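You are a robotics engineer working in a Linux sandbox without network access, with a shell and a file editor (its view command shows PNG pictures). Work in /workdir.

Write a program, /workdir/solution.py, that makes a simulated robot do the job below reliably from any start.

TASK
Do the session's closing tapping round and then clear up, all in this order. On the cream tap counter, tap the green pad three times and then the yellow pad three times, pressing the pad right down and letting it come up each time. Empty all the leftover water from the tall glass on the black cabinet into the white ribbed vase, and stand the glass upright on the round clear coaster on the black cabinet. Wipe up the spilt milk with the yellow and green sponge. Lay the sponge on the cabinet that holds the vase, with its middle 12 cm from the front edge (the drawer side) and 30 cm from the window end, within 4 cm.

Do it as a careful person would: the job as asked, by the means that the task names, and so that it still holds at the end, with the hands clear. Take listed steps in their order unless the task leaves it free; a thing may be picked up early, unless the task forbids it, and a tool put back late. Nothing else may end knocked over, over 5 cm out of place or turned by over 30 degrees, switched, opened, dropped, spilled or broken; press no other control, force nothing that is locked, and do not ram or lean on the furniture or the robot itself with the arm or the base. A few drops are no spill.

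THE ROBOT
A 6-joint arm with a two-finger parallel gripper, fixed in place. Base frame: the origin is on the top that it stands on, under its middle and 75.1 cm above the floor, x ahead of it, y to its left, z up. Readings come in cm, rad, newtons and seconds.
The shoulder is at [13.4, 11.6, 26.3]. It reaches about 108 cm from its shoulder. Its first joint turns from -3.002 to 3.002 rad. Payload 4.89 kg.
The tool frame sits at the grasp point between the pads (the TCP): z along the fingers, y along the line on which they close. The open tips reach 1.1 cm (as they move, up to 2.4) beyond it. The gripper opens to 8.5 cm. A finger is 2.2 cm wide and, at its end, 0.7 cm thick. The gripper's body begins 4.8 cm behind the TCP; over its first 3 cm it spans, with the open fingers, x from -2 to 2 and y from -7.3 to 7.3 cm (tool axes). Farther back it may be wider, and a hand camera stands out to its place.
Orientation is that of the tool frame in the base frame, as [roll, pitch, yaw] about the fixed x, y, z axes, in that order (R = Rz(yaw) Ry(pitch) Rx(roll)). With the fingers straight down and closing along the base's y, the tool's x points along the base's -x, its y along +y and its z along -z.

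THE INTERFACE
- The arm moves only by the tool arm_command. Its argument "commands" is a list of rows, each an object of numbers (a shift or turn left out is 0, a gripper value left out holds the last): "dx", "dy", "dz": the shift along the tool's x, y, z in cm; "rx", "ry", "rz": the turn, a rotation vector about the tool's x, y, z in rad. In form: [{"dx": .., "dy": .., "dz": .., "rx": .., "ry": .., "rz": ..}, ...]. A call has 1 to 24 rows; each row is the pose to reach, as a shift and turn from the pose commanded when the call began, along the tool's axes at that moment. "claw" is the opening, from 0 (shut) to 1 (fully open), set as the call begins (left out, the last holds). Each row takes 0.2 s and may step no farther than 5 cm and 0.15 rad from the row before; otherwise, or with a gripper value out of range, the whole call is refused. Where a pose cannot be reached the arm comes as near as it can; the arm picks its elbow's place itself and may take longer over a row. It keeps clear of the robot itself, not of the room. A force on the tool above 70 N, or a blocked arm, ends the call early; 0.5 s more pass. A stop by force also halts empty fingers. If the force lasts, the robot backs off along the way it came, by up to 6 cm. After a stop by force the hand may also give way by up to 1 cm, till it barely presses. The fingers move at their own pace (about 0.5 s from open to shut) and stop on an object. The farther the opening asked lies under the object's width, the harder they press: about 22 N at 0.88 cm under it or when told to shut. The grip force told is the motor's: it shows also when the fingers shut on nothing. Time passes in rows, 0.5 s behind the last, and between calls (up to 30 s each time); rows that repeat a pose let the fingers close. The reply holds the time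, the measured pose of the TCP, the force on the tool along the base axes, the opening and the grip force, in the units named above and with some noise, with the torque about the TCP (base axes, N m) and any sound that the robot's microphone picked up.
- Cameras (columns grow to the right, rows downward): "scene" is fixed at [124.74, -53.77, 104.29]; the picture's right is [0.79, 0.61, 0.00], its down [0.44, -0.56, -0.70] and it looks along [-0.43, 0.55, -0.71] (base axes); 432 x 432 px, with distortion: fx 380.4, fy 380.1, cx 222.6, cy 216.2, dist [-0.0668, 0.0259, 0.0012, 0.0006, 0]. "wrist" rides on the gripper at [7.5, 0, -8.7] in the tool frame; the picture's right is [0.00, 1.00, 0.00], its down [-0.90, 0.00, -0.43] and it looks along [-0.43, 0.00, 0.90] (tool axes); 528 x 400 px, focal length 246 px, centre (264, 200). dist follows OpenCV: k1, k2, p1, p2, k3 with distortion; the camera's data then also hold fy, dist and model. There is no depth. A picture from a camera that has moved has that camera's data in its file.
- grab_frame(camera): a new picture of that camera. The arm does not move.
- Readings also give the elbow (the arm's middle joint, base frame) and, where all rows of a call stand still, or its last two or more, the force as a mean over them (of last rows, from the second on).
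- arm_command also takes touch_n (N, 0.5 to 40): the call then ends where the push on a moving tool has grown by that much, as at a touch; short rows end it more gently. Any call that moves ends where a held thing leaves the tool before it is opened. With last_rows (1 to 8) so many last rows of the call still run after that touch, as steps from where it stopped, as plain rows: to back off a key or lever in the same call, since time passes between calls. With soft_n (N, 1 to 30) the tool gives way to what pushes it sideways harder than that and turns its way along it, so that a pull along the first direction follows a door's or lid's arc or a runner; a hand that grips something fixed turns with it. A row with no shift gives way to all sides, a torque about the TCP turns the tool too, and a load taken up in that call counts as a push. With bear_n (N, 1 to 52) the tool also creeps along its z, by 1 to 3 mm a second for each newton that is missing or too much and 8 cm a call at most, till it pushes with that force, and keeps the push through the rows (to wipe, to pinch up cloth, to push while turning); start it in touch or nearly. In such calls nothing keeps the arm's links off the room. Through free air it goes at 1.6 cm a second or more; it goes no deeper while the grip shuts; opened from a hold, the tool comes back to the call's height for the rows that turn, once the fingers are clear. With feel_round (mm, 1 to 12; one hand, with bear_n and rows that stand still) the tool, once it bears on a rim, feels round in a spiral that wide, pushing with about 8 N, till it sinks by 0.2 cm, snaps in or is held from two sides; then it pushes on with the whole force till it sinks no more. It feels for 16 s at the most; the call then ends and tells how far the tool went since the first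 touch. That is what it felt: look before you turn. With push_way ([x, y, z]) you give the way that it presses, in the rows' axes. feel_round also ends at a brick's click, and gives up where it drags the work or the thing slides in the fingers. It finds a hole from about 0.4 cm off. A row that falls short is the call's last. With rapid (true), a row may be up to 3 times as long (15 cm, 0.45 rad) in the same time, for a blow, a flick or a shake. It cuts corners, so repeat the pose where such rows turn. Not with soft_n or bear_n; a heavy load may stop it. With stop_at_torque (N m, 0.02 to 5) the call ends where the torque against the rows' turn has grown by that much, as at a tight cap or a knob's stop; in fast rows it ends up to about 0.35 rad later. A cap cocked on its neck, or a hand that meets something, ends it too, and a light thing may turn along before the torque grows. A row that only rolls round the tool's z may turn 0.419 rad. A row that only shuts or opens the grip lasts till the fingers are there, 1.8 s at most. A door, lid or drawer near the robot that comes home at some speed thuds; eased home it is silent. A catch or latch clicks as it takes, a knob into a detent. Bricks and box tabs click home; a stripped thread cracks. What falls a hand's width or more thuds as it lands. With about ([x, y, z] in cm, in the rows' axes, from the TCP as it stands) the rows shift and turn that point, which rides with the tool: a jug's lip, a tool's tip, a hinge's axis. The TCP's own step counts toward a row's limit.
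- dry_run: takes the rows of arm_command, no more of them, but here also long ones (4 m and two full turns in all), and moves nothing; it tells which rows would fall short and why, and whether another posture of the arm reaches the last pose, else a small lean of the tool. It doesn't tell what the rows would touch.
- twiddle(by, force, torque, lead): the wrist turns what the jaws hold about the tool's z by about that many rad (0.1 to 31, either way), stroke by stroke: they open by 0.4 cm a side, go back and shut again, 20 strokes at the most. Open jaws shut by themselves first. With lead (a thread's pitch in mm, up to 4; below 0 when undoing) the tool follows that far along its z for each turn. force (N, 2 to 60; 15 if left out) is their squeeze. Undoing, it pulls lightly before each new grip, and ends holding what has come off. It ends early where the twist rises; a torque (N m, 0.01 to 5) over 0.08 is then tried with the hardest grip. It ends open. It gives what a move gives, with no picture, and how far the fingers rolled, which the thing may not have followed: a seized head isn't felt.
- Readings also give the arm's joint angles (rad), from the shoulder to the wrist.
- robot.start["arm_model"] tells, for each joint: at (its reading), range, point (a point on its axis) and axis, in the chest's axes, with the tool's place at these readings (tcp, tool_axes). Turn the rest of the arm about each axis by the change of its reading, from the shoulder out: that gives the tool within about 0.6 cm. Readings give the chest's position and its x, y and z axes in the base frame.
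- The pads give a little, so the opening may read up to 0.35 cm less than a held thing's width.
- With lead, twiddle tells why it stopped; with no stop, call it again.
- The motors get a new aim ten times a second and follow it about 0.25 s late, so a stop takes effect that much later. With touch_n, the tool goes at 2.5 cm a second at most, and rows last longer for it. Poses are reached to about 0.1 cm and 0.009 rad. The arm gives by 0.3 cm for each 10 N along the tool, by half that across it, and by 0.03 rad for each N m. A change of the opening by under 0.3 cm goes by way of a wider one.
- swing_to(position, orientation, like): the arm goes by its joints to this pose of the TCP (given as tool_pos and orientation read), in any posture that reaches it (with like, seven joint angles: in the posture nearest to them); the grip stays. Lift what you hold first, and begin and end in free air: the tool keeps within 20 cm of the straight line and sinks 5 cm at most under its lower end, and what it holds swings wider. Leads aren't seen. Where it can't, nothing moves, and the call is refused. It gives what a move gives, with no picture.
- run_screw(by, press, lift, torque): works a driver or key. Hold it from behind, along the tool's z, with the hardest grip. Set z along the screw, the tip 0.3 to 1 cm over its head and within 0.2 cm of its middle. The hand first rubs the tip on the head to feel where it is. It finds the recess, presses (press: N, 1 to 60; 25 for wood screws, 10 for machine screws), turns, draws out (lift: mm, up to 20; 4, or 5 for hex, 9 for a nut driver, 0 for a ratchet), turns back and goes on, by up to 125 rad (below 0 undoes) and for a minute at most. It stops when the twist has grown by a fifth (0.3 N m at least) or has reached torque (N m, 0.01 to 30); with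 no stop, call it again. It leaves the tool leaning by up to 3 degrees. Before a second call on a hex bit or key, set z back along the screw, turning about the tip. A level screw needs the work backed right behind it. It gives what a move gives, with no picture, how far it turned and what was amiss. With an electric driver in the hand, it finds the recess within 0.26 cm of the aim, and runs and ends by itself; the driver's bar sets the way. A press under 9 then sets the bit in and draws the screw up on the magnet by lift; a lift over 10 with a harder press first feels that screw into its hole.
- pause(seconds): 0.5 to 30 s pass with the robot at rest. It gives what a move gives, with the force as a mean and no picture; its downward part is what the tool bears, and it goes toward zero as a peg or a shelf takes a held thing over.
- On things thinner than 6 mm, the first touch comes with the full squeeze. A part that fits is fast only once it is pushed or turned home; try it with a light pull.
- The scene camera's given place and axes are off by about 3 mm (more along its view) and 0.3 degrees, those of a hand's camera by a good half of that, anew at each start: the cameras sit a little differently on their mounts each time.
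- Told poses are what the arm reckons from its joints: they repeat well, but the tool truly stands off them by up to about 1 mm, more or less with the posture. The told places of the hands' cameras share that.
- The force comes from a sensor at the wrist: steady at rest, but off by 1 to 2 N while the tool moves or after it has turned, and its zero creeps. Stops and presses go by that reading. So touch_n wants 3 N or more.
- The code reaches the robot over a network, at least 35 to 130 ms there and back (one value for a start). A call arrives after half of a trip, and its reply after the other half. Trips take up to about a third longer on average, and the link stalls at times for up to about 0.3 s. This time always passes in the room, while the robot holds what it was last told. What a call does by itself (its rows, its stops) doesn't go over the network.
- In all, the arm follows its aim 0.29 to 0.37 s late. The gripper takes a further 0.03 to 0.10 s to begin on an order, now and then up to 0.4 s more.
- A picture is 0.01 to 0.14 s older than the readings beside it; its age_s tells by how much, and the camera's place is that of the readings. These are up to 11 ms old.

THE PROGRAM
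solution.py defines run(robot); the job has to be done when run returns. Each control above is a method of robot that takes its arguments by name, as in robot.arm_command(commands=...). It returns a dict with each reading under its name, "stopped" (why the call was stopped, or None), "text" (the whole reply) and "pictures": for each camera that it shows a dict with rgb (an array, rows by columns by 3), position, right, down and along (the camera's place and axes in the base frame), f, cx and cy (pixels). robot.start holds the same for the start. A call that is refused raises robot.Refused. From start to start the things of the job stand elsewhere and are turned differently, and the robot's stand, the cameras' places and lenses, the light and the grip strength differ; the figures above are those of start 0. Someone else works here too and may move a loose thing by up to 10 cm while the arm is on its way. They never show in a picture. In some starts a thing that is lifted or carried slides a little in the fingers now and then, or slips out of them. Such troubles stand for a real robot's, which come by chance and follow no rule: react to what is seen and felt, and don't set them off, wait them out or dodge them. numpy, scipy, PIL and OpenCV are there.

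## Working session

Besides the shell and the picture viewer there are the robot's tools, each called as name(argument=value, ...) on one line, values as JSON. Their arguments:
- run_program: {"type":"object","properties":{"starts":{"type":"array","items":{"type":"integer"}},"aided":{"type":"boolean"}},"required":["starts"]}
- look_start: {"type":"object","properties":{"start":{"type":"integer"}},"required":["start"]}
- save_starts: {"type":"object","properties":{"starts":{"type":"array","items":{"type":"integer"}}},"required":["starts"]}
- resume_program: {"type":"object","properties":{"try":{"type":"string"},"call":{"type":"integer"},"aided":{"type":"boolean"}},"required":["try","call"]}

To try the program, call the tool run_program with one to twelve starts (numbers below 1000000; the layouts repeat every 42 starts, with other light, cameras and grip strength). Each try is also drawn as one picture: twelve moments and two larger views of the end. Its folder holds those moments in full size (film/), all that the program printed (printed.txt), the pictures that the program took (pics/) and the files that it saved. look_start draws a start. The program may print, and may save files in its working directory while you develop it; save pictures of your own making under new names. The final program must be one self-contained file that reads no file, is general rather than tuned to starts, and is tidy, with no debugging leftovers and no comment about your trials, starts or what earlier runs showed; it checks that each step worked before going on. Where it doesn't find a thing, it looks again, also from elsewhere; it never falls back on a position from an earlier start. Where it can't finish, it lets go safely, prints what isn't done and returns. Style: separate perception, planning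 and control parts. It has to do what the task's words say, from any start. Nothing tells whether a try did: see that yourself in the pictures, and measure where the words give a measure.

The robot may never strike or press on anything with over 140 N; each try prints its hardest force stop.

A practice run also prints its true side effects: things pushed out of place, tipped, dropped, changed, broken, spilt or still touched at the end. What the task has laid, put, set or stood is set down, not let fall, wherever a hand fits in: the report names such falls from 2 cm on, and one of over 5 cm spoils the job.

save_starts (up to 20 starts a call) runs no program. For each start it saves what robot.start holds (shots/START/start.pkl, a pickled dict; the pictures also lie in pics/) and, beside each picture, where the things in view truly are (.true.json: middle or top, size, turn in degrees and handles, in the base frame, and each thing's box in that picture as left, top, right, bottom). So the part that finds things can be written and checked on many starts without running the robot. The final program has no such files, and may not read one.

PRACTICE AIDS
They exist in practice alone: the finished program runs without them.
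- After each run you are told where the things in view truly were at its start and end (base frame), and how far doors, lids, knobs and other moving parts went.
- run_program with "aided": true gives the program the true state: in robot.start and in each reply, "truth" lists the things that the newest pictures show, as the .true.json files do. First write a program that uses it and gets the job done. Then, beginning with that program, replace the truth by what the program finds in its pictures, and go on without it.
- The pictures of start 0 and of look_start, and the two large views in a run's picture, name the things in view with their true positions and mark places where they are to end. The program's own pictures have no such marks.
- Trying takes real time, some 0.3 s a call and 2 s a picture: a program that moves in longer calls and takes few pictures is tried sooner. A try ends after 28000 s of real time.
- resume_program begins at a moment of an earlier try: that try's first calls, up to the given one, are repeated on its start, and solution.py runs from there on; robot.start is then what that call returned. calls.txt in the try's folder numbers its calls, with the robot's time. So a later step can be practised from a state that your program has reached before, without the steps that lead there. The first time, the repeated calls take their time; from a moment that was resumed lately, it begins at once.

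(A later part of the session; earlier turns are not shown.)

View /workdir/tmp/a.png

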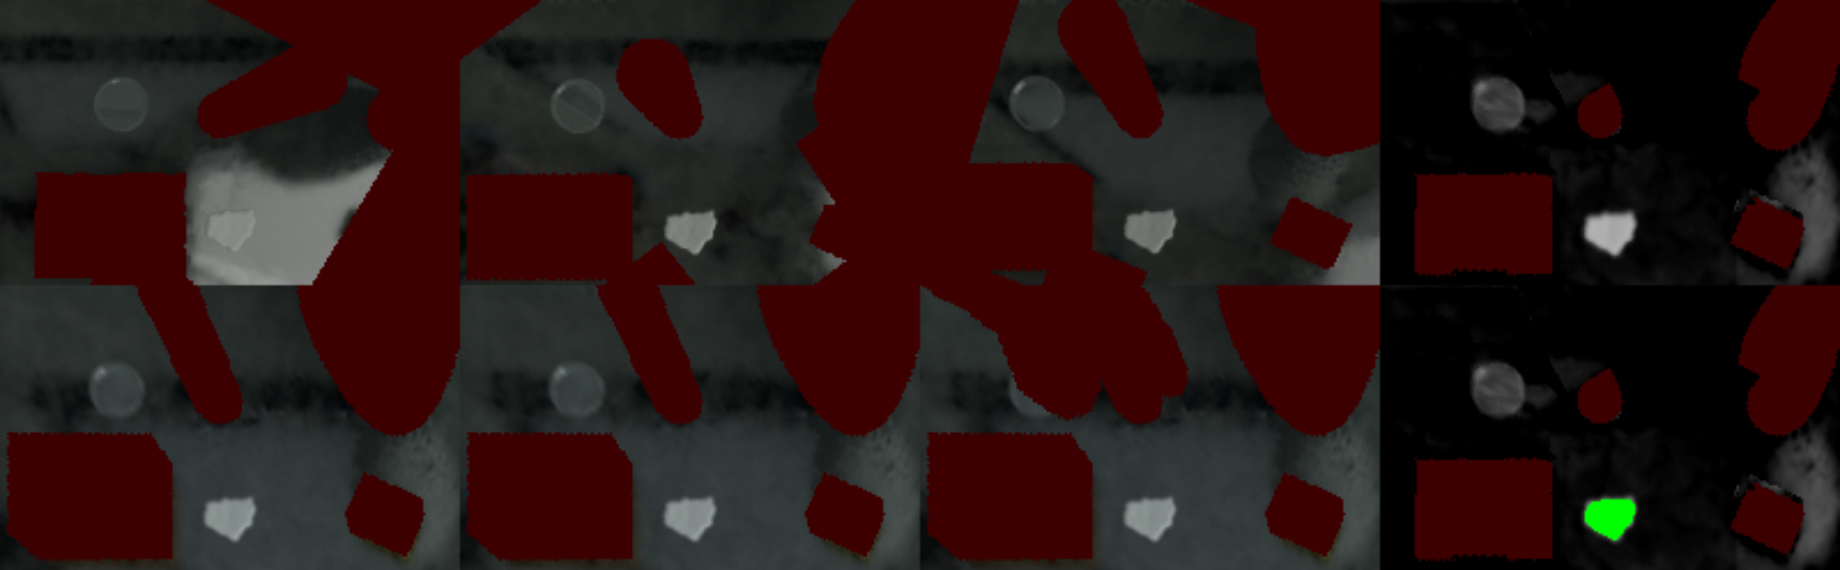

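View /workdir/runs/047_start662591/film.png

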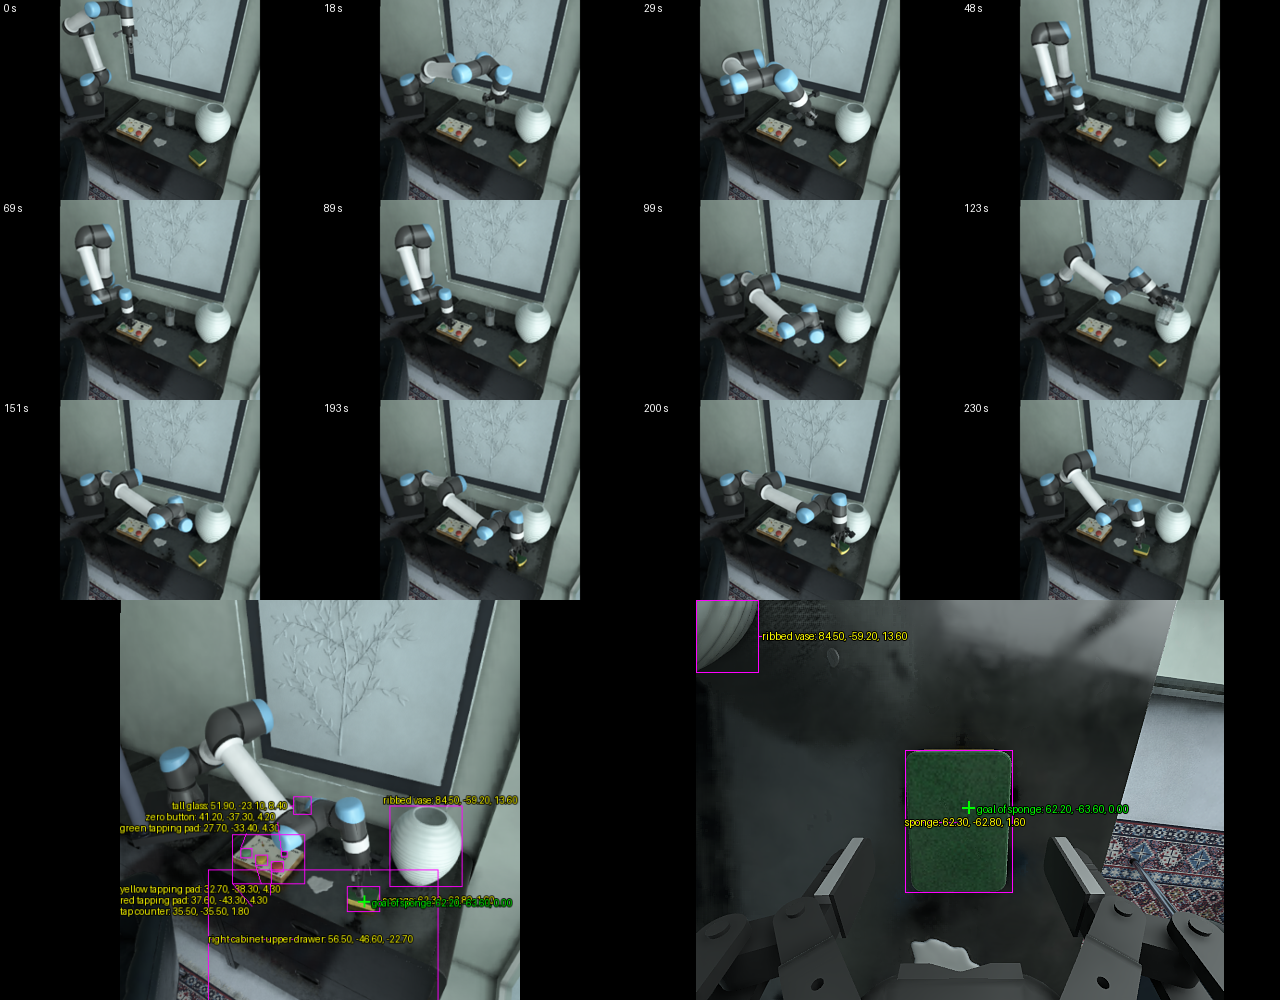

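```bash
cd /workdir && ls && wc -l src/*.py && cat src/p2_plan.py
```

```text
__pycache__
build.sh
dev.py
exp
final.py
geo.py
logs.py
mont.py
pics
py
runs
shots
showlog.py
solution.py
src
src_v042
start0
summ.py
tmp
truth.py
  185 src/p0_head.py
  413 src/p1_see.py
  448 src/p2_plan.py
   88 src/p3_control.py
  478 src/p4_job.py
 1612 total


# ======================================================================================
# Planning
# ======================================================================================

class Kinematics:
    """Closed-form model of the arm in the posture that it starts in (elbow up)."""

    def __init__(self, start):
        model = start["arm_model"]
        used = [0, 1, 3, 4, 5, 6]
        points = np.array(model["point"])[used]
        self.low, self.high = np.array(model["range"])[used].T
        self.shoulder = np.array(start["chest position"]) + points[0]
        across = np.array(model["axis"][1])
        self.upper = norm(np.cross(points[2] - points[1], across))
        self.fore = norm(np.cross(points[3] - points[2], across))
        self.offset = dot(points[4] - points[0], across)
        fingers = np.array(model["tool_axes"])[:, 2]
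        self.knuckle = norm(np.cross(np.array(model["tcp"]) - points[4], fingers))
        self.hand = dot(np.array(model["tcp"]) - points[4], fingers)

    def solve(self, pose):
        """Joint angles, and the slack (about cm) to the arm's limits: below 0 it is out of reach."""
        side, fingers = pose[..., :3, 0], pose[..., :3, 2]
        wrist = origin(pose) - self.hand * fingers - self.shoulder
        radius = norm(wrist[..., :2])
        swing = bearing(wrist) - np.arcsin(np.minimum(1.0, self.offset / radius))
        out, across = heading(swing), heading(swing + np.pi / 2)
        lean = np.arctan2(-fingers[..., 2], dot(fingers, out))
        knuckle = np.sin(lean)[..., None] * out + np.cos(lean)[..., None] * Z
        end = wrist - self.knuckle * knuckle
        ahead, up = dot(end, out), end[..., 2]
        span = np.hypot(ahead, up)
        bend = (span ** 2 - self.upper ** 2 - self.fore ** 2) / (2 * self.upper * self.fore)
        elbow = np.arccos(np.clip(bend, -1, 1))
        lift = np.arctan2(ahead, up) - np.arctan2(self.fore * np.sin(elbow),
                                                  self.upper + self.fore * np.cos(elbow))
        middle = (self.low[3] + self.high[3]) / 2
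        joints = np.stack([swing, lift, elbow, middle + wrap(lift + elbow + np.pi / 2 - lean - middle),
                           np.arccos(np.clip(dot(fingers, across), -1, 1)),
                           np.arctan2(dot(side, np.cross(knuckle, fingers)), -dot(side, knuckle))], -1)
        slack = np.minimum.reduce([20 * np.minimum(joints - self.low + [0, 0, 1, 0, 0, 0],
                                                   self.high - joints).min(-1),
                                   3 * (self.upper + self.fore - span),
                                   20 * (np.sin(joints[..., 4]) - 0.15), radius - self.offset - 2])
        return joints, slack

    def links(self, joints):
        """Elbow, forearm's end and wrist, and the directions across the arm, of the knuckle and fingers."""
        out, across = heading(joints[..., 0]), heading(joints[..., 0] + np.pi / 2)

        def leaning(angle):
            return np.sin(angle)[..., None] * out + np.cos(angle)[..., None] * Z

        fore = joints[..., 1] + joints[..., 2]
        lean = fore - joints[..., 3] + np.pi / 2
        elbow = self.shoulder + self.upper * leaning(joints[..., 1])
        end = elbow + self.fore * leaning(fore)
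        knuckle = leaning(lean)
        fingers = np.cos(joints[..., 4:5]) * across + np.sin(joints[..., 4:5]) * leaning(lean + np.pi / 2)
        return elbow, end, end + self.offset * across + self.knuckle * knuckle, across, knuckle, fingers

    def pose(self, joints):
        _, _, wrist, _, knuckle, fingers = self.links(joints)
        side = -np.cos(joints[..., 5:]) * knuckle + np.sin(joints[..., 5:]) * np.cross(knuckle, fingers)
        pose = shift(wrist + self.hand * fingers)
        pose[..., :3, :3] = np.stack([side, np.cross(fingers, side), fingers], -1)
        return pose

    def spheres(self, joints):
        """Centres and radii of spheres that cover the upper arm, the forearm and the wrist."""
        elbow, end, wrist, across, knuckle, fingers = self.links(joints)
        upper = [(self.shoulder + share * (elbow - self.shoulder) + 14 * across, 5.6)
                 for share in np.arange(0, 1, 0.2)] + [(elbow + reach * across, 6.5) for reach in (12, 17.8)]
        fore = [(elbow + across, 6.0)] + [(elbow + share * (end - elbow) + across, 4.4)
                                          for share in np.arange(0.2, 0.9, 0.2)]
        housing = [(end - across, 6.0), (end + 6 * across, 5.5), (wrist - 11.5 * knuckle, 5.2),
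                   (wrist - 5 * knuckle, 4.4), (wrist - 1.5 * fingers, 4.9)]
        return [(np.stack([centre for centre, _ in group], -2), np.array([radius for _, radius in group]))
                for group in (upper, fore, housing)]


# Spheres (x, y, z, radius) in the tool frame.
HAND = np.array([[0, 0, -20, 4.4], [0, 0, -16, 4.3], [0, 0, -12, 4.2], [0, 0, -9, 3.9],
                 [-4.3, 0, -9.7, 2.9], [8.2, 0, -10, 2.6], [5, 0, -11.5, 1.5]]
                + [[0, side * y, z, radius] for side in (1, -1)
                   for y, z, radius in ((4.9, -6.3, 2.4), (4.9, -3.2, 1.8))])
FINGERTIPS = np.array([[0, 4.3, 0, 1.4], [0, -4.3, 0, 1.4]])
# The same for what is held, in its own frame.
LOADS = {"glass": np.vstack([[[0, 0, z, GLASS_RADIUS] for z in (3.4, 6.4, 9.4, 12.4)]]
                            + [np.c_[ring(GLASS_RADIUS, z, 12), np.zeros(12)] for z in (0, GLASS_HEIGHT)]),
         "sponge": np.array([[x, y, 1.6, 1.8] for x in (-3, 0, 3) for y in (-1.6, 1.6)])}
# The robot's stand, and the column that carries its shoulder.
STAND = (np.array([-25.0, -26.0, 0.0]), np.array([16.0, 15.0, 10.5]))
COLUMN = np.array([[0, 0], [7.0, 0], [7.0, 33.0], [0, 33.0]])

# How much nearer than measured the wall may be.
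WALL_DOUBT = 0.6

CAMERA_PLACE, CAMERA_TILT = np.array([7.5, 0.0, -8.7]), np.radians(25.5)
SHUT_TIP, SPONGE_GRIP_HEIGHT = 2.4, 2.8

# Height and pitch (degrees) of the grips on the glass, and how much each is liked.
GLASS_GRIPS = ((9.5, 24, 1.0), (9.5, 18, 0.8), (10.5, 24, 0.6), (10.5, 18, 0.4), (11.5, 24, 0.2), (12.0, 30, 0.0))
# Ways of the hand to a standing glass, and of the glass to its place: from above, or in under the picture.
REACH_IN = np.array([[-12, 0, 8], [-7, 0, 1], [-5.5, 0, 0], [0, 0, 0]])
CARRY_IN = np.array([[[-21, 0, 7.5], [-16, 0, 7.0], [-10, 0, 7.0], [-4, 0, 5.0], [0, 0, 3.0]],
                     [[-21, 0, 7.5], [-14, 0, 4.0], [-10, 0, 3.5], [-6, 0, 1.7], [0, 0, 1.7]]])


def box_distance(points, low, high):
    beyond = np.maximum(low - points, points - high)
    return norm(np.maximum(beyond, 0)) + np.minimum(beyond.max(-1), 0)


def round_distance(points, outline):
    """Distance to a round, convex body on the z axis with this (radius, height) outline."""
    section = np.stack([norm(points[..., :2]), points[..., 2]], -1)
    normals = unit(np.diff(outline, axis=0)[:, ::-1] * [1, -1])
    return (section @ normals.T - dot(normals, outline[:-1])).max(-1)


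def carried(name, grip):
    """A held thing's spheres in the tool frame; `grip` is the tool's pose in the thing's frame."""
    return np.c_[placed(inverse(grip), LOADS[name][:, :3]), LOADS[name][:, 3]]


def densely(corners):
    """A polyline with two more points on each of its legs."""
    return np.vstack([np.linspace(a, b, 3, endpoint=False) for a, b in itertools.pairwise(corners)] + [corners[-1:]])


class Planner:
    """Chooses grips, viewpoints and ways that keep the arm clear of the room."""

    SIDES = np.radians(np.arange(-30.0, 146.0, 5.0))
    TURNING_ROOM = 18.0

    def __init__(self, kinematics, layout):
        self.arm, self.layout = kinematics, layout
        self.random = np.random.default_rng(0)

    def place_of(self, name):
        return origin(self.layout.things[name])

    # ---- clearance ----

    def robot_bodies(self, pose):
        """Clouds of points round the arm and the hand, to blank them out of a picture."""
        hand = np.vstack([HAND, FINGERTIPS])
        groups = self.arm.spheres(self.arm.solve(pose)[0]) + [(placed(pose, hand[:, :3]), hand[:, 3])]
        ball = unit(np.array([corner for corner in itertools.product((-1.0, 0.0, 1.0), repeat=3) if any(corner)]))
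        return [centre + (radius + 0.8) * ball for group in groups for centre, radius in zip(*group)]

    def distance(self, points, ignore=()):
        """Distance of points to the walls and to the things, the cabinet's top left aside."""
        local = placed(inverse(self.layout.cabinet), points)
        walls = np.minimum(CABINET_DEPTH - local[..., 1], box_distance(local, *PICTURE_CASE)) - WALL_DOUBT
        found = [walls, 1.0 - local[..., 0], box_distance(points, *STAND),
                 round_distance(points - flat(self.arm.shoulder), COLUMN)]
        if not self.layout.surveyed:
            height = GLASS_HEIGHT if "vase" in self.layout.things else VASE_HEIGHT
            found.append(box_distance(local, -CABINET_LENGTH * X, CABINET_DEPTH * Y + height * Z))
        for name, pose in self.layout.things.items():
            if name not in ignore:
                inside = placed(inverse(pose), points)
                if name in BOXES:
                    half, top = BOXES[name]
                    found.append(box_distance(inside, np.r_[-half, -9], np.r_[half, top]))
                else:
                    found.append(round_distance(inside, OUTLINES[name]))
        return np.minimum.reduce(found)

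    def margin(self, pose, load=None, ignore=(), low=False):
        """Least room (cm) that the arm, the hand and its load have in each pose.

        `load` holds spheres in the tool frame; it is kept over the cabinet in case it should slip. The hand
        may come near the things in `ignore`, and with `low` the fingers and the load may come down to the top.
        """
        joints, slack = self.arm.solve(pose)
        (upper, upper_r), (fore, fore_r), (housing, housing_r) = self.arm.spheres(joints)
        tips = FINGERTIPS if load is None else np.vstack([FINGERTIPS, load])
        hand, hand_r = placed(pose, np.vstack([HAND, tips])[:, :3]), np.r_[HAND[:, 3], tips[:, 3]]
        links, links_r = np.concatenate([upper[..., 1:, :], fore, housing], -2), np.r_[upper_r[1:], fore_r, housing_r]
        grounded = len(HAND) if low else len(hand_r)

        def between(a, a_r, b, b_r):
            return (norm(a[..., :, None, :] - b[..., None, :, :]) - a_r[:, None] - b_r).min((-1, -2))

        inboard = placed(inverse(self.layout.cabinet), origin(pose)[..., None, :])[..., 0, 1]
        return np.minimum.reduce([
            slack if load is None else np.minimum(slack, inboard / 2 - 1),
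            (np.minimum(self.distance(links), links[..., 2]) - links_r).min(-1),
            (self.distance(hand, ignore) - hand_r).min(-1),
            (hand[..., :grounded, 2] - hand_r[:grounded]).min(-1),
            between(housing, housing_r, upper, upper_r) + 2.0,
            between(hand, hand_r, upper, upper_r),
            between(hand[..., 2:, :], hand_r[2:], fore, fore_r) + 1.0])

    def path_margin(self, poses, *args, **kwargs):
        """Least margin along ways (first axis); a jump of the joints spoils a way."""
        jump = np.abs(np.diff(self.arm.solve(poses)[0], axis=0)).max((0, -1)) > 1.2
        return self.margin(poses, *args, **kwargs).min(0) - 100 * jump

    # ---- ways ----

    def connect(self, start, goal, pose_of, weights, spread, load, ignore=(), low=False):
        """Poses from start to goal, by a lazily checked roadmap in the space that pose_of maps."""
        def margin(values):
            return self.margin(pose_of(values), load, ignore, low)

        def between(a, b):
            return np.linspace(a, b, int(norm((b - a) * weights) / 1.5) + 3)

        ends = np.array([start, goal])
        end_margin = margin(ends)
        for wanted in (3.0, 1.5, 0.5):
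            def clear(values):
                near_ends = end_margin - 0.4 + 0.15 * np.maximum(norm((values[:, None] - ends) * weights) - 4, 0)
                return margin(values) >= np.minimum(wanted, near_ends.min(1))

            share = np.clip(self.random.uniform(-0.4, 1.4, (500, 1)), 0, 1)
            scatter = self.random.normal(size=(500, len(start))) * self.random.uniform(0.1, 1.3, (500, 1))
            samples = start + share * (goal - start) + scatter * spread
            nodes = np.vstack([ends, samples[clear(samples)][:150]])
            cost = norm((nodes[:, None] - nodes) * weights) + 6.0
            checked = set()
            for _ in range(250):
                length, before = dijkstra(cost, indices=1, return_predecessors=True)
                if length[0] > 1e5:
                    break
                chain = [0]
                while chain[-1] != 1:
                    chain.append(before[chain[-1]])
                edges = list(zip(chain, chain[1:]))
                for a, b in edges:
                    if (a, b) not in checked and not clear(between(nodes[a], nodes[b])).all():
                        cost[a, b] = cost[b, a] = 1e6
                        break
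                    checked.add((a, b))
                else:
                    return [pose_of(between(nodes[a], nodes[b])) for a, b in edges]
        raise NoRoom("there is no clear way for the arm")

    def off_wall(self, pose):
        """The shift straight away from the wall that leaves the hand room to turn beside the picture case."""
        depth = placed(inverse(self.layout.cabinet), origin(pose))[1]
        return min(PICTURE_CASE[0][1] - self.TURNING_ROOM - depth, 0.0) * self.layout.cabinet[:3, 1]

    def free_way(self, start, goal, load=None):
        """Legs of a way on which the hand may turn as it likes."""
        return self.connect(self.arm.solve(start)[0], self.arm.solve(goal)[0], self.arm.pose,
                            np.array([60, 60, 45, 25, 25, 10]), np.array([0.3, 0.3, 0.3, 0.4, 0.4, 0.4]), load)

    def upright_way(self, start, goal, grip, load):
        """Legs of a way on which the held thing stays upright; start and goal are its poses."""
        def values(pose):
            return np.r_[origin(pose), facing + wrap(yaw_of(pose) - facing)]

        facing = yaw_of(self.layout.cabinet) + np.pi / 4
        return self.connect(values(start), values(goal), lambda v: stance(v[..., :3], v[..., 3]) @ grip,
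                            np.array([1, 1, 1, 20]), np.array([9, 9, 9, 0.4]), load)

    @staticmethod
    def require(margin, what):
        if margin < 0:
            raise NoRoom(f"there is no room to {what}")

    # ---- the counter ----

    def tap_way(self, colour):
        """Tool poses over a pad: one that shows the counter, and one with the shut tips just above it."""
        offsets = span(np.pi, np.pi / 12)
        pad = self.layout.things["counter"] @ shift(np.r_[PAD_PLACES[colour], PAD_TOP + SHUT_TIP])
        ways = pad @ shift(np.array([4.8, 0.5, -1.0])[:, None, None] * Z) @ pointing(offsets - np.pi / 2, np.pi / 2)
        margin = self.path_margin(ways, ignore=("counter",))
        best = (np.minimum(margin, 2.5) - 0.8 * np.abs(offsets)).argmax()
        self.require(margin[best], f"reach the {colour} pad")
        return ways[:2, best]

    # ---- the glass ----

    def side_ways(self, spot, steps):
        """Poses of an upright glass at these steps (first axis) from a spot, for each side (second axis)."""
        return stance(spot, yaw_of(self.layout.cabinet) + self.SIDES) @ shift(steps[:, None])

    def side_liking(self, margin):
        """Ample margin comes first, and then facing the wall at a slant, away from the window's glare."""
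        return np.minimum(margin, 4.0) - 0.6 * np.abs(self.SIDES - 1.3)

    def reach_margin(self, spot, grip):
        return self.path_margin(self.side_ways(spot, densely(REACH_IN)) @ grip, ignore=("glass",))

    def glass_grip(self, to_pour):
        """Tool poses for reaching the glass, with a grip that also serves at the vase and at the coaster."""
        glass, choices = self.place_of("glass"), []
        for height, pitch, liking in GLASS_GRIPS:
            grip = shift([0, 0, height]) @ pointing(0.0, np.radians(pitch), np.pi)
            margin = self.reach_margin(glass, grip)
            side = self.side_liking(margin).argmax()
            least = min(margin[side], self.reach_margin(self.place_of("coaster"), grip).max(),
                        self.pour(grip)[1] + 0.5 if to_pour else 2.0, 2.0)
            choices.append((least + liking, least, self.side_ways(glass, REACH_IN)[:, side] @ grip))
            if least >= 2.0:
                break
        _, least, way = max(choices, key=lambda choice: choice[0])
        self.require(least, "grip the glass")
        return way

    def glass_way(self, spot, grip):
        """Poses that bring the held glass over a spot from a side where the hand can also draw back."""
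        hand, choices = self.reach_margin(spot, grip), []
        for steps in CARRY_IN:
            margin = self.path_margin(self.side_ways(spot, densely(steps)) @ grip, carried("glass", grip))
            liking = self.side_liking(hand) + 2 * np.minimum(margin, 2.0)
            side = liking.argmax()
            choices.append((liking[side], min(hand[side], margin[side]), self.side_ways(spot, steps)[:, side]))
        _, least, way = max(choices, key=lambda choice: choice[0])
        self.require(least, "set the glass down")
        return way

    def pour_poses(self, tilt, way, first, last, rise, short):
        """Poses of the glass while it tips towards `way`, with its lip over the vase's mouth.

        The lip lies at the angle `first` from the fingers' direction when the water starts and at
        `last` in the end; it is `rise` over the mouth and `short` nearer to the robot.
        """
        tilt, vase = tilt[:, None], self.place_of("vase")
        degrees = np.degrees(tilt)
        inward = unit(flat(self.arm.shoulder - vase))
        away = np.interp(degrees, [0, 20, 35, 48], [1.25, 0.72, 0.28, 0])[..., None]
        height = VASE_HEIGHT + rise + np.interp(degrees, [0, 48, 62, 80], [3.5, 2.0, 0.8, 0])
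        lip = (vase - 1.6 * heading(way) + short[:, None] * inward + height[..., None] * Z
               + away * (12 * inward - 5 * heading(way)))
        spin = first + (last - first) * np.interp(degrees, [48, 115], [0, 1])
        return stance(lip, way) @ turn(1, tilt) @ shift([-GLASS_RADIUS, 0, -GLASS_HEIGHT]) @ turn(2, -spin)

    def pour(self, grip):
        """The glass's pose at each degree of tilt, and the margin, of the best way to pour."""
        way, first, change, rise, short = grid(
            yaw_of(self.layout.cabinet) + np.radians([70, 85, 100, 110, 120]), np.radians([50, 60, 70, 80, 90]),
            np.radians([-25, -12, 0, 12]), [3.2, 4.2], [0.0, 0.8, 1.6])
        values = np.array([way, first, first + change, rise, short])
        poses = self.pour_poses(np.radians([0, 25, 48, 65, 85, 100, 115]), *values)
        margin = self.path_margin(poses @ grip, carried("glass", grip), ("glass",))
        liking = np.minimum(margin, 1.6) - 0.35 * short - 0.15 * rise - 0.5 * np.abs(first + change / 3 - np.pi / 2)
        best = liking.argmax()
        return self.pour_poses(np.radians(np.arange(116.0)), *values[:, [best]])[:, 0], margin[best]

    def pour_way(self, grip):
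        way, margin = self.pour(grip)
        self.require(margin, "pour")
        return way

    # ---- the sponge ----

    def sponge_yaws(self, spot):
        """All yaws, and a small cost for each that grows as it turns from pointing away from the robot."""
        offsets = np.radians(np.arange(-180.0, 180.0, 10.0))
        return bearing(spot - self.arm.shoulder) + offsets, 0.3 * np.abs(offsets)

    def sponge_margin(self, poses, grip):
        """Margin for working with the held sponge in these poses and for lifting it from them."""
        lifted = np.array([poses, shift(5 * Z) @ poses])
        return self.margin(lifted @ grip, carried("sponge", grip), ("sponge",), low=True).min(0)

    def sponge_place(self, spots, cost, grips):
        """The best pose for the sponge on one of these spots, and the margin that these grips have there."""
        yaws, turning = self.sponge_yaws(spots.mean(0))
        poses = stance(spots[:, None], yaws)
        margin = np.minimum.reduce([self.sponge_margin(poses, grip) for grip in grips])
        best = np.unravel_index((np.minimum(margin, 2.5) - turning - cost[:, None]).argmax(), margin.shape)
        return poses[best], margin[best]

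    def sponge_rest(self, grip):
        """The sponge's place, or a little beside it where room is short."""
        asides = np.vstack([np.zeros(3), ring(1.8, 0.0, 6)])
        return self.sponge_place(placed(self.layout.cabinet, SPONGE_GOAL + asides), norm(asides), [grip])

    def sponge_stopover(self, grip):
        """A dry spot near the milk, where the sponge can be put down and taken anew by its middle."""
        x, y = grid(np.arange(-66.0, -20.0, 4.0), np.arange(10.0, 36.0, 4.0))
        spots = placed(self.layout.cabinet, np.c_[x, y, 0 * x])
        dry = KDTree(self.layout.milk).query(spots)[0]
        square = shift(SPONGE_GRIP_HEIGHT * Z) @ pointing(0.0, 1.2, np.pi)
        return self.sponge_place(spots[dry > 7.5], 0.05 * dry[dry > 7.5], [grip, square])

    def sponge_grip(self):
        """Tool poses for picking the sponge, the grip once the fingers have squared it, and whether it is
        fit for wiping. Far out the hand has to lean and may have to take the sponge askew or by its end."""
        flip, along, skew, side, pitch, roll = grid(
            [0, np.pi], [0, -1.2, -2.4], np.radians([0, -5, 5, -10, 10, -20, 20, -30, 30]),
            np.radians([0, -8, 8, -15, 15]), np.radians([90, 78, 68, 58, 48, 40]), [0, np.pi])
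        hold = shift(along[:, None] * X + (SPONGE_GRIP_HEIGHT + 1.6 * np.abs(np.sin(side)))[:, None] * Z)
        picks = (self.layout.things["sponge"] @ turn(2, flip) @ hold @ turn(2, skew) @ turn(0, side)
                 @ pointing(0.0, pitch, roll))
        ways = shift(np.array([6.0, 0.0])[:, None, None] * Z) @ picks
        margin = self.path_margin(ways, None, ("sponge",), True)
        firm = (np.abs(skew) < 0.2) & (side == 0) & (along > -1.5)
        liking = (np.interp(margin, [0.0, 1.2, 2.5], [0.0, 1.6, 2.1]) + 0.5 * firm + 0.2 * along
                  - 2.0 * np.abs(skew) - 10.0 * skew ** 2 - 4.0 * np.abs(side) - 0.8 * np.abs(pitch - 1.2))
        tried = set()
        for k in np.argsort(-liking):
            if margin[k] > 0.3 and (along[k], pitch[k], roll[k]) not in tried:
                grip = hold[k] @ pointing(0.0, pitch[k], roll[k])
                if self.sponge_rest(grip)[1] > 1.0:
                    return ways[:, k], grip, firm[k]
                tried.add((along[k], pitch[k], roll[k]))
        raise NoRoom("there is no room to grip the sponge")

    def strokes(self, grip):
        """For each of several overlapping lanes across the milk, the sponge's poses there and back."""
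        middle = self.layout.milk.mean(0)
        yaws, cost = self.sponge_yaws(middle)
        frames = stance(middle, yaws)
        milk = placed(inverse(frames), self.layout.milk)
        low, high = milk.min(1) - 1.5 * X, milk.max(1) + 1.5 * X
        corners = np.array([np.where([x, y, True], low, high) for x in (True, False) for y in (True, False)])
        margin = self.sponge_margin(frames @ shift(corners), grip).min(0)
        best = (np.minimum(margin, 2.5) - cost).argmax()
        self.require(margin[best], "wipe")
        low, high = low[best], high[best]
        lanes = np.linspace(low[1], high[1], int((high[1] - low[1]) / 2.5) + 2)
        return frames[best] @ shift([[[x, y, 0] for x in (low[0], high[0], low[0])] for y in lanes])

    # ---- viewpoints ----

    def viewpoint(self, target, distance, elevation, azimuth, load, off_axis):
        """Tool pose, camera on top, that shows the target from about that side.
        In the picture it is to lie by the two angles `off_axis` beside and above the middle."""
        extra, steeper, aside = grid([0, 4, 8, 14, 22], [0, -0.15, 0.15, -0.3, -0.5], span(1.6, 0.2))
        rise, side = elevation + steeper, azimuth + aside
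        poses = (shift(target) @ pointing(side, rise, np.pi) @ shift(-(distance + extra)[:, None] * Z)
                 @ turn(0, off_axis[0]) @ turn(1, CAMERA_TILT - off_axis[1]) @ shift(-CAMERA_PLACE))
        margin = self.margin(poses, load)
        best = (np.minimum(margin, 3.0) - 0.06 * extra - 1.5 * np.abs(steeper) - 0.6 * np.abs(aside)).argmax()
        return poses[best] if margin[best] > 1.0 else None

    def upright_viewpoint(self, target, distance, azimuth, grip):
        """Pose of the held glass, upright, from which the camera shows the target through its mouth."""
        extra, rise, aside = grid([0, 5, 10], [0.4, 0.55, 0.7], span(1.6, 0.2))
        back = (0.7 * distance + extra)[:, None]
        poses = stance(target, azimuth + aside) @ shift(back * (rise[:, None] * Z - X))
        margin = self.margin(poses @ grip, carried("glass", grip))
        best = (np.minimum(margin, 3.0) - 0.06 * extra - rise - 0.6 * np.abs(aside)).argmax()
        return poses[best] if margin[best] > 1.0 else None
```

```bash
cd /workdir && cat src/p4_job.py
```

```text
# ======================================================================================
# The job
# ======================================================================================

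@dataclass
class Held:
    """What the hand holds. `grip` is the tool's pose in its frame, `home` where it was taken from,
    `bias` its true pose in the frame in which the hand's camera shows it, and `firm` whether to work with it."""
    name: str
    grip: np.ndarray
    home: np.ndarray
    bias: np.ndarray = None
    firm: bool = True


class Job:
    """The steps. Each checks its result and can be begun anew after a setback."""

    ATTEMPTS = 5
    # The tilt of the glass (degrees) at which the water nears its lip, and the aim is checked for the last time.
    BRIMMING = 50
    # Spots in the cabinet's frame with the distance, elevation and azimuth from which to look at them.
    SURVEY = (([-72, 32, 0], 48, 1.25, 1.3), ([-50, 32, 0], 48, 1.2, 1.4), ([-26, 16, 0], 50, 1.25, 1.0))
    SECOND_SURVEY = (([-35, 30, 0], 42, 0.9, 1.2), ([-58, 36, 0], 38, 0.9, 1.0), ([-76, 30, 0], 38, 1.0, 0.9),
                     ([-55, 12, 0], 45, 1.4, 1.6))

    def __init__(self, robot):
        self.robot, self.arm, self.layout = robot, Arm(robot), Layout()
        self.sight, self.planner = Sight(self.layout), Planner(Kinematics(robot.start), self.layout)
        self.held, self.view = None, None
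        self.taps, self.poured = {"green": 0, "yellow": 0}, False

    def run(self):
        steps = [("look over the cabinet", self.survey),
                 ("tap the green pad three times", lambda: self.tap("green")),
                 ("tap the yellow pad three times", lambda: self.tap("yellow")),
                 ("empty the glass into the vase", self.empty_glass),
                 ("stand the glass on the coaster", self.stand_glass),
                 ("wipe up the milk", self.wipe),
                 ("lay the sponge in its place", self.lay_sponge)]
        for index, (_, step) in enumerate(steps):
            try:
                self.attempt(step)
            except (Setback, Unfinished, self.robot.Refused) as reason:
                self.let_go()
                print(f"Stopped: {reason}. Not done: {'; '.join(words for words, _ in steps[index:])}.")
                return
        print("The job is done.")

    def attempt(self, step):
        setback = None
        for _ in range(self.ATTEMPTS):
            try:
                if setback:
                    self.recover()
                if isinstance(setback, NoRoom) and not self.held:
                    self.review()
                return step()
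            except Setback as newest:
                setback = newest
        raise setback

    # ---- looking ----

    def prepared(self, camera, data):
        """A picture without the robot, and without a sponge that it holds."""
        picture = Picture(data)
        hidden = [] if camera == "wrist" else self.planner.robot_bodies(self.arm.pose)
        if self.held and (camera == "scene" or self.held.name == "sponge"):
            hidden.append(body(self.held.name, self.held_pose(), 1.0))
        return (picture.without_fingers(self.arm.gap) if camera == "wrist" else picture).without(hidden)

    def picture(self, camera):
        return self.prepared(camera, self.arm.picture(camera))

    def look(self):
        """Take a picture from the hand, and measure in it how a held glass lies in the fingers."""
        data = self.arm.picture("wrist")
        self.view = self.prepared("wrist", data)
        if self.held and self.held.name == "glass":
            held = self.held
            seen = self.sight.slipped_glass(Picture(data), self.held_pose() @ inverse(held.bias), held.grip[2, 3])
            if seen is not None:
                held.grip = inverse(seen @ held.bias) @ self.arm.pose
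        return self.view

    def tour(self, stations):
        """Pictures by both cameras from each of the stations that the arm can reach."""
        pictures = []
        for spot, distance, elevation, azimuth in stations:
            if self.view_from(placed(self.layout.cabinet, spot), distance, elevation, azimuth):
                pictures += [self.look(), self.picture("scene")]
        return pictures

    def view_from(self, target, distance, elevation, azimuth, off_axis=(0.0, 0.25)):
        """Go where the hand's camera shows the target; tells whether there is such a place."""
        azimuth = azimuth + yaw_of(self.layout.cabinet)
        if self.held and self.held.name == "glass":
            pose = self.planner.upright_viewpoint(target, distance, azimuth, self.held.grip)
        else:
            pose = self.planner.viewpoint(target, distance, elevation, azimuth, self.load(), off_axis)
            pose = None if pose is None else pose @ inverse(self.grip())
        if pose is not None:
            self.go(pose)
        return pose is not None

    def missing(self):
        names = [name for name in ("vase", "counter", "sponge", "glass", "milk", "coaster")
                 if name not in self.layout.things and not (self.held and self.held.name == name)]
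        return [name for name in names if name != "milk" or self.layout.milk is None]

    def take_in(self, pictures, names):
        for name in names:
            if name == "milk":
                self.sight.find_milk(pictures)
            else:
                self.sight.find(name, pictures)

    def survey(self):
        """Find the cabinet from where the arm stands, then everything on it from above."""
        if self.layout.cabinet is None:
            pictures = [self.picture("scene"), self.look()]
            self.take_in(pictures, ("vase", "counter", "sponge"))
            self.sight.find_cabinet(pictures[0])
            if self.layout.cabinet is not None:
                self.sight.measure_cabinet(pictures)
            if self.layout.cabinet is None:
                self.arm.move(shift(3 * Z) @ self.arm.pose @ turn(2, 0.5), Arm.GROPE, touch_n=6.0)
                raise Setback("the cabinet was not found")
        away = self.planner.off_wall(self.arm.pose)
        if norm(away) > 0.5 and self.arm.feel(away, 8.0, 0.5):
            raise Setback("the hand met something on its way from the wall")
        pictures = self.tour(self.SURVEY)
        self.sight.measure_cabinet(pictures)
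        if self.layout.cabinet is None:
            raise Setback("the cabinet's edges were not found")
        self.take_in(pictures, ("vase", "counter", "sponge", "glass", "milk", "coaster"))
        if self.missing():
            self.take_in(self.tour(self.SECOND_SURVEY) + pictures, self.missing())
        self.layout.surveyed = "glass" in self.layout.things and "vase" in self.layout.things

    def review(self):
        """Find all things anew, from more sides and from a height that is safe wherever the glass stands."""
        self.layout.surveyed = False
        self.take_in(self.tour(self.SECOND_SURVEY + self.SURVEY), KINDS)
        self.layout.surveyed = not {"glass", "vase"} & set(self.missing())

    def need(self, *names):
        """Search afresh, from several sides, for those of these things whose place is unknown."""
        pictures = []
        for stations in (self.SURVEY, self.SECOND_SURVEY):
            if set(names) & set(self.missing()):
                pictures += self.tour(stations)
                self.take_in(pictures, self.missing())
        for name in set(names) & set(self.missing()):
            raise Unfinished(f"the {name} was not found")
        self.layout.surveyed = not {"glass", "vase"} & set(self.missing())

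    def seek(self, name):
        """Look for a thing round its last place from other sides, and failing that everywhere."""
        for distance, elevation, azimuth in ((36, 1.0, 1.4), (34, 0.9, 0.8)):
            if (self.view_from(self.planner.place_of(name), distance, elevation, azimuth)
                    and self.sight.track(name, self.look())):
                return
        del self.layout.things[name]
        self.layout.surveyed = name not in ("glass", "vase")
        self.need(name)

    # ---- moving ----

    def grip(self):
        return self.held.grip if self.held else np.eye(4)

    def held_pose(self):
        return self.arm.pose @ inverse(self.grip())

    def load(self):
        return carried(self.held.name, self.held.grip) if self.held else None

    def still_held(self):
        return self.arm.gap > 5.5 if self.held.name == "glass" else self.arm.squeeze > 1.2

    def check_hold(self):
        if self.held and not self.still_held():
            raise Setback(f"the {self.held.name} slipped out of the fingers")

    def go(self, goal):
        """Bring the held thing, or else the tool, to a pose by a clear way."""
        if apart(self.held_pose(), goal)[0] < 0.1 and apart(self.held_pose(), goal)[1] < 0.02:
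            return
        if self.held and self.held.name == "glass":
            self.arm.travel(self.planner.upright_way(self.held_pose(), goal, self.grip(), self.load()), Arm.CARRY)
        else:
            self.arm.travel(self.planner.free_way(self.arm.pose, goal @ self.grip(), self.load()), Arm.FAST)
        self.check_hold()

    def follow(self, poses, pace=Arm.CAREFUL, **options):
        self.arm.follow(poses @ self.grip(), pace, **options)
        self.check_hold()

    def room_along(self, way, name):
        return self.planner.path_margin(way @ self.grip(), self.load(), (name,), True)

    def approach(self, name, plan, stops):
        """Go along the way that plan() gives to a thing, as far as the last of the stops, and look at each.
        Small errors are made good where there is room; otherwise the way is planned anew. Returns the way.
        A poor view at a stop is put up with once a look from elsewhere has shown the thing in its place."""
        confirmed = False
        for attempt in range(self.ATTEMPTS):
            self.need(name)
            self.sight.notice_moves(self.picture("scene"))
            way, grip = plan(), self.grip()
            room = min(self.room_along(way, name), 1.0) - 0.4
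            self.go(way[0])
            for before, stop in itertools.pairwise([0] + stops):
                if stop:
                    self.follow(way[before:stop + 1])
                last = self.layout.things[name]
                seen = self.sight.track(name, self.look()) or confirmed
                changes = np.array([apart(last, self.layout.things[name]), apart(grip, self.grip())])
                if not seen or (changes > (1.5, 0.15)).any():
                    break
                mended = self.layout.things[name] @ inverse(last) @ way
                if self.room_along(mended, name) > room:
                    way = mended
                elif changes[:, 0].sum() > 0.3 * attempt:
                    break
            else:
                return way
            if stop:
                self.follow(way[stop::-1])
            if not seen:
                self.seek(name)
                confirmed = apart(last, self.layout.things[name])[0] < 1.5
        raise Unfinished(f"the {name} could not be approached")

    def lower(self):
        """Lower what is held till it rests on something. A touch well above the top has to show twice."""
        for _ in range(2):
            if not self.arm.feel(-(max(self.held_pose()[2, 3], 0.0) + 1.5) * Z, 3.0, 0.12):
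                raise Setback(f"the {self.held.name} did not come to rest")
            if self.held_pose()[2, 3] < 1.2:
                break
        self.check_hold()

    def release(self):
        """Open the hand; the thing is then taken to stand where it was held."""
        pose = self.held_pose()
        height = COASTER_FLOOR if self.held.name == "glass" and self.over_coaster(origin(pose), 4.0) else 0.0
        self.layout.things[self.held.name] = stance(flat(origin(pose)) + height * Z, yaw_of(pose))
        self.held = None
        self.arm.claw(1.0)

    def over_coaster(self, point, within):
        return "coaster" in self.layout.things and norm(flat(point - self.planner.place_of("coaster"))) < within

    def draw_back(self):
        """Take the empty hand straight back and then up, as far as there is room."""
        for offset in (-6 * self.arm.pose[:3, 2], 6 * Z):
            if self.planner.margin(shift(offset) @ self.arm.pose, None, tuple(self.layout.things), True) > 0:
                self.arm.move_by(offset, Arm.CAREFUL)

    def recover(self):
        """After a setback: note a thing that was lost, and get clear to begin anew."""
        if self.layout.cabinet is None:
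            return
        if self.held and self.still_held():
            if self.planner.margin(shift(2 * Z) @ self.arm.pose, self.load(), low=True) > 0:
                self.arm.move_by(2 * Z, Arm.CAREFUL)
            return
        lost = self.held.name if self.held else None
        if lost:
            self.release()
        self.draw_back()
        if lost:
            self.seek(lost)

    def let_go(self):
        """Put down what is held, without letting it fall, and take the hand away."""
        try:
            self.recover()
            if self.held and self.held.name == "glass":
                self.put_glass_back()
            elif self.held:
                self.set_sponge_down(*self.planner.sponge_rest(self.grip()))
        except (Setback, Unfinished, self.robot.Refused) as reason:
            print(f"The hand could not be cleared: {reason}.")

    # ---- the tapping round ----

    def tap(self, colour):
        self.need("counter")
        self.arm.claw(0.0)
        while self.taps[colour] < TAPS:
            above, near = self.approach("counter", lambda: self.planner.tap_way(colour), [0])
            before, clicks = self.sight.needle(self.view), self.arm.clicks
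            self.follow(np.array([above, near]), Arm.CARRY)
            if self.arm.feel(-2.6 * Z, 10.0, 0.15):
                self.arm.move_by(-0.3 * Z)
            self.arm.move(above)
            after = self.sight.needle(self.look())
            advanced = None not in (before, after) and wrap(before - after) > DIAL_STEP / 2
            if not advanced and self.arm.clicks == clicks:
                raise Setback(f"a tap on the {colour} pad was not counted")
            self.taps[colour] += 1

    # ---- the glass ----

    def take_glass(self):
        if self.held:
            return
        self.need("glass", "vase", "coaster")
        self.arm.claw(1.0)
        way = self.approach("glass", lambda: self.planner.glass_grip(not self.poured), [0, 1])
        self.follow(way[1:])
        self.arm.claw(0.0)
        standing = stance(self.planner.place_of("glass"), bearing(self.arm.pose[:3, 2]))
        seen = self.sight.gripped_glass(Picture(self.arm.picture("wrist")), standing)
        if seen is None or abs(self.arm.gap - 2 * GLASS_RADIUS) > 0.6:
            self.arm.claw(1.0)
            raise Setback("the fingers did not close on the glass")
        depth, between = placed(inverse(standing), [origin(seen), origin(self.arm.pose)])
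        glass = standing @ shift(depth * X + between * Y)
        home = self.layout.things.pop("glass")
        self.held = Held("glass", inverse(glass) @ self.arm.pose, home, inverse(seen) @ glass)
        self.follow(shift([1.2 * Z]) @ glass)
        self.look()
        if self.held_pose()[2, 3] < glass[2, 3] + 0.2:
            self.release()
            raise Setback("the glass did not come up with the hand")

    def empty_glass(self):
        if self.held and self.planner.pour(self.grip())[1] < 0:
            self.put_glass_back()
        self.take_glass()
        way = self.approach("vase", self.plan_pour, [0, self.BRIMMING]) @ self.grip()
        tipping = way[self.BRIMMING:]
        self.arm.move(tipping[0], Arm.CAREFUL)
        full = self.arm.weight()
        for pause in (3.0, 5.0):
            try:
                if not self.arm.send(tipping[5::5]):
                    raise Setback(self.arm.stopped)
                self.arm.rest(pause)
                self.look()
                upended = self.held_pose()[2, 2] < np.cos(np.radians(102))
            finally:
                self.arm.follow(tipping[apart(tipping, self.arm.pose)[1].argmin()::-1], Arm.TIP)
            if upended and full - self.arm.weight() > 1.5:
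                break
        self.arm.follow(way[self.BRIMMING::-1], Arm.TIP)
        self.check_hold()
        if not upended:
            raise Setback("the glass was not tipped far enough")
        self.poured = True

    def plan_pour(self):
        return self.planner.pour_way(self.grip())

    def set_glass_down(self, way):
        """From the start of the way: bring the glass over its place, lower it, let go and draw back."""
        self.follow(way[:-1])
        self.look()
        self.follow(way[-2:])
        self.lower()
        standing, grip = stance(origin(self.held_pose()), yaw_of(way[-1])), self.grip()
        self.release()
        self.follow(standing @ shift(REACH_IN[-2::-1]) @ grip)

    def put_glass_back(self):
        way = self.planner.glass_way(origin(self.held.home), self.grip())
        self.go(way[0])
        self.set_glass_down(way)

    def plan_standing(self):
        return self.planner.glass_way(self.planner.place_of("coaster"), self.grip())

    def stand_glass(self):
        self.take_glass()
        way = self.approach("coaster", self.plan_standing, [0, 1])
        self.set_glass_down(way[1:])
        if not self.sight.track("glass", self.look()):
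            self.seek("glass")
        self.sight.track("coaster", self.view)
        if not self.over_coaster(self.planner.place_of("glass"), 1.5):
            raise Setback("the glass does not stand in the middle of the coaster")

    # ---- the sponge ----

    def take_sponge(self):
        if self.held:
            return

        def plan():
            nonlocal grip, firm
            way, grip, firm = self.planner.sponge_grip()
            return way

        grip = firm = None
        self.arm.claw(1.0)
        above, pick = self.approach("sponge", plan, [0])
        self.arm.move(above)
        if self.arm.feel(origin(pick) - origin(above), 5.0, 0.5) and apart(self.arm.pose, pick)[0] > 1.0:
            raise Setback("the fingers met something above the sponge")
        self.arm.pinch(0.42 if firm else 0.6)
        self.held = Held("sponge", grip, self.layout.things.pop("sponge"), firm=firm)
        self.arm.move(above)
        self.check_hold()

    def touch_down(self, pose):
        """Bring the sponge down on the cabinet. Returns the weight that was read just before it touched."""
        self.go(shift(4.5 * Z) @ pose)
        self.follow(shift([1.8 * Z]) @ pose, Arm.CARRY)
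        tare = self.arm.weight()
        self.lower()
        return tare

    def take_sponge_firmly(self):
        """Where the sponge can only be taken awkwardly, first bring it to a handier spot."""
        for _ in range(self.ATTEMPTS):
            self.take_sponge()
            if self.held.firm:
                return
            self.set_sponge_down(*self.planner.sponge_stopover(self.grip()))
        raise Unfinished("the sponge could not be gripped squarely")

    def wipe(self):
        self.need("milk")
        self.take_sponge_firmly()
        self.sight.notice_moves(self.picture("scene"))
        lanes = self.planner.strokes(self.grip())
        tare = self.touch_down(lanes[0, 0])
        for lane in lanes:
            self.arm.rub(lane @ self.grip(), 5.0 - tare)
            self.check_hold()
        self.arm.move_by(5 * Z)
        left = self.look_for_milk()
        if len(left) > 1:
            self.layout.milk = left
            raise Setback("some milk is left")

    def look_for_milk(self):
        """What is left of the spill, as seen past the sponge from one side or from several."""
        pictures = []
        for distance, elevation, beside in ((34, 1.3, 0.6), (34, 1.3, -0.6), (40, 1.0, 0.6)):
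            if self.view_from(self.layout.milk.mean(0), distance, elevation, 1.4, (beside, 0.25)):
                pictures.append(self.look())
                left = self.sight.milk_left(pictures)
                if left is not None:
                    return left
        raise Setback("the wiped place could not be seen")

    def set_sponge_down(self, pose, margin):
        """Lay it down and rise from it. Where it clings to a finger, strip it off sideways."""
        self.planner.require(margin, "lay the sponge down")
        self.touch_down(pose)
        self.release()
        down, lift = self.arm.pose, 4.5
        for aside in (0.0, 2.0, -2.0, 3.0, -3.0):
            beside = down @ shift(aside * Y)
            self.arm.follow(np.array([down, beside, shift(lift * Z) @ beside]), Arm.CAREFUL)
            if not self.sight.sponge_clings(self.look(), lift):
                return
        raise Setback("the sponge clings to a finger")

    def lay_sponge(self):
        self.take_sponge()
        self.sight.notice_moves(self.picture("scene"))
        self.set_sponge_down(*self.planner.sponge_rest(self.grip()))
        self.seek("sponge")
        if norm(self.planner.place_of("sponge") - placed(self.layout.cabinet, SPONGE_GOAL)) > 2.6:
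            raise Setback("the sponge lies beside its place")


def run(robot):
    Job(robot).run()
```

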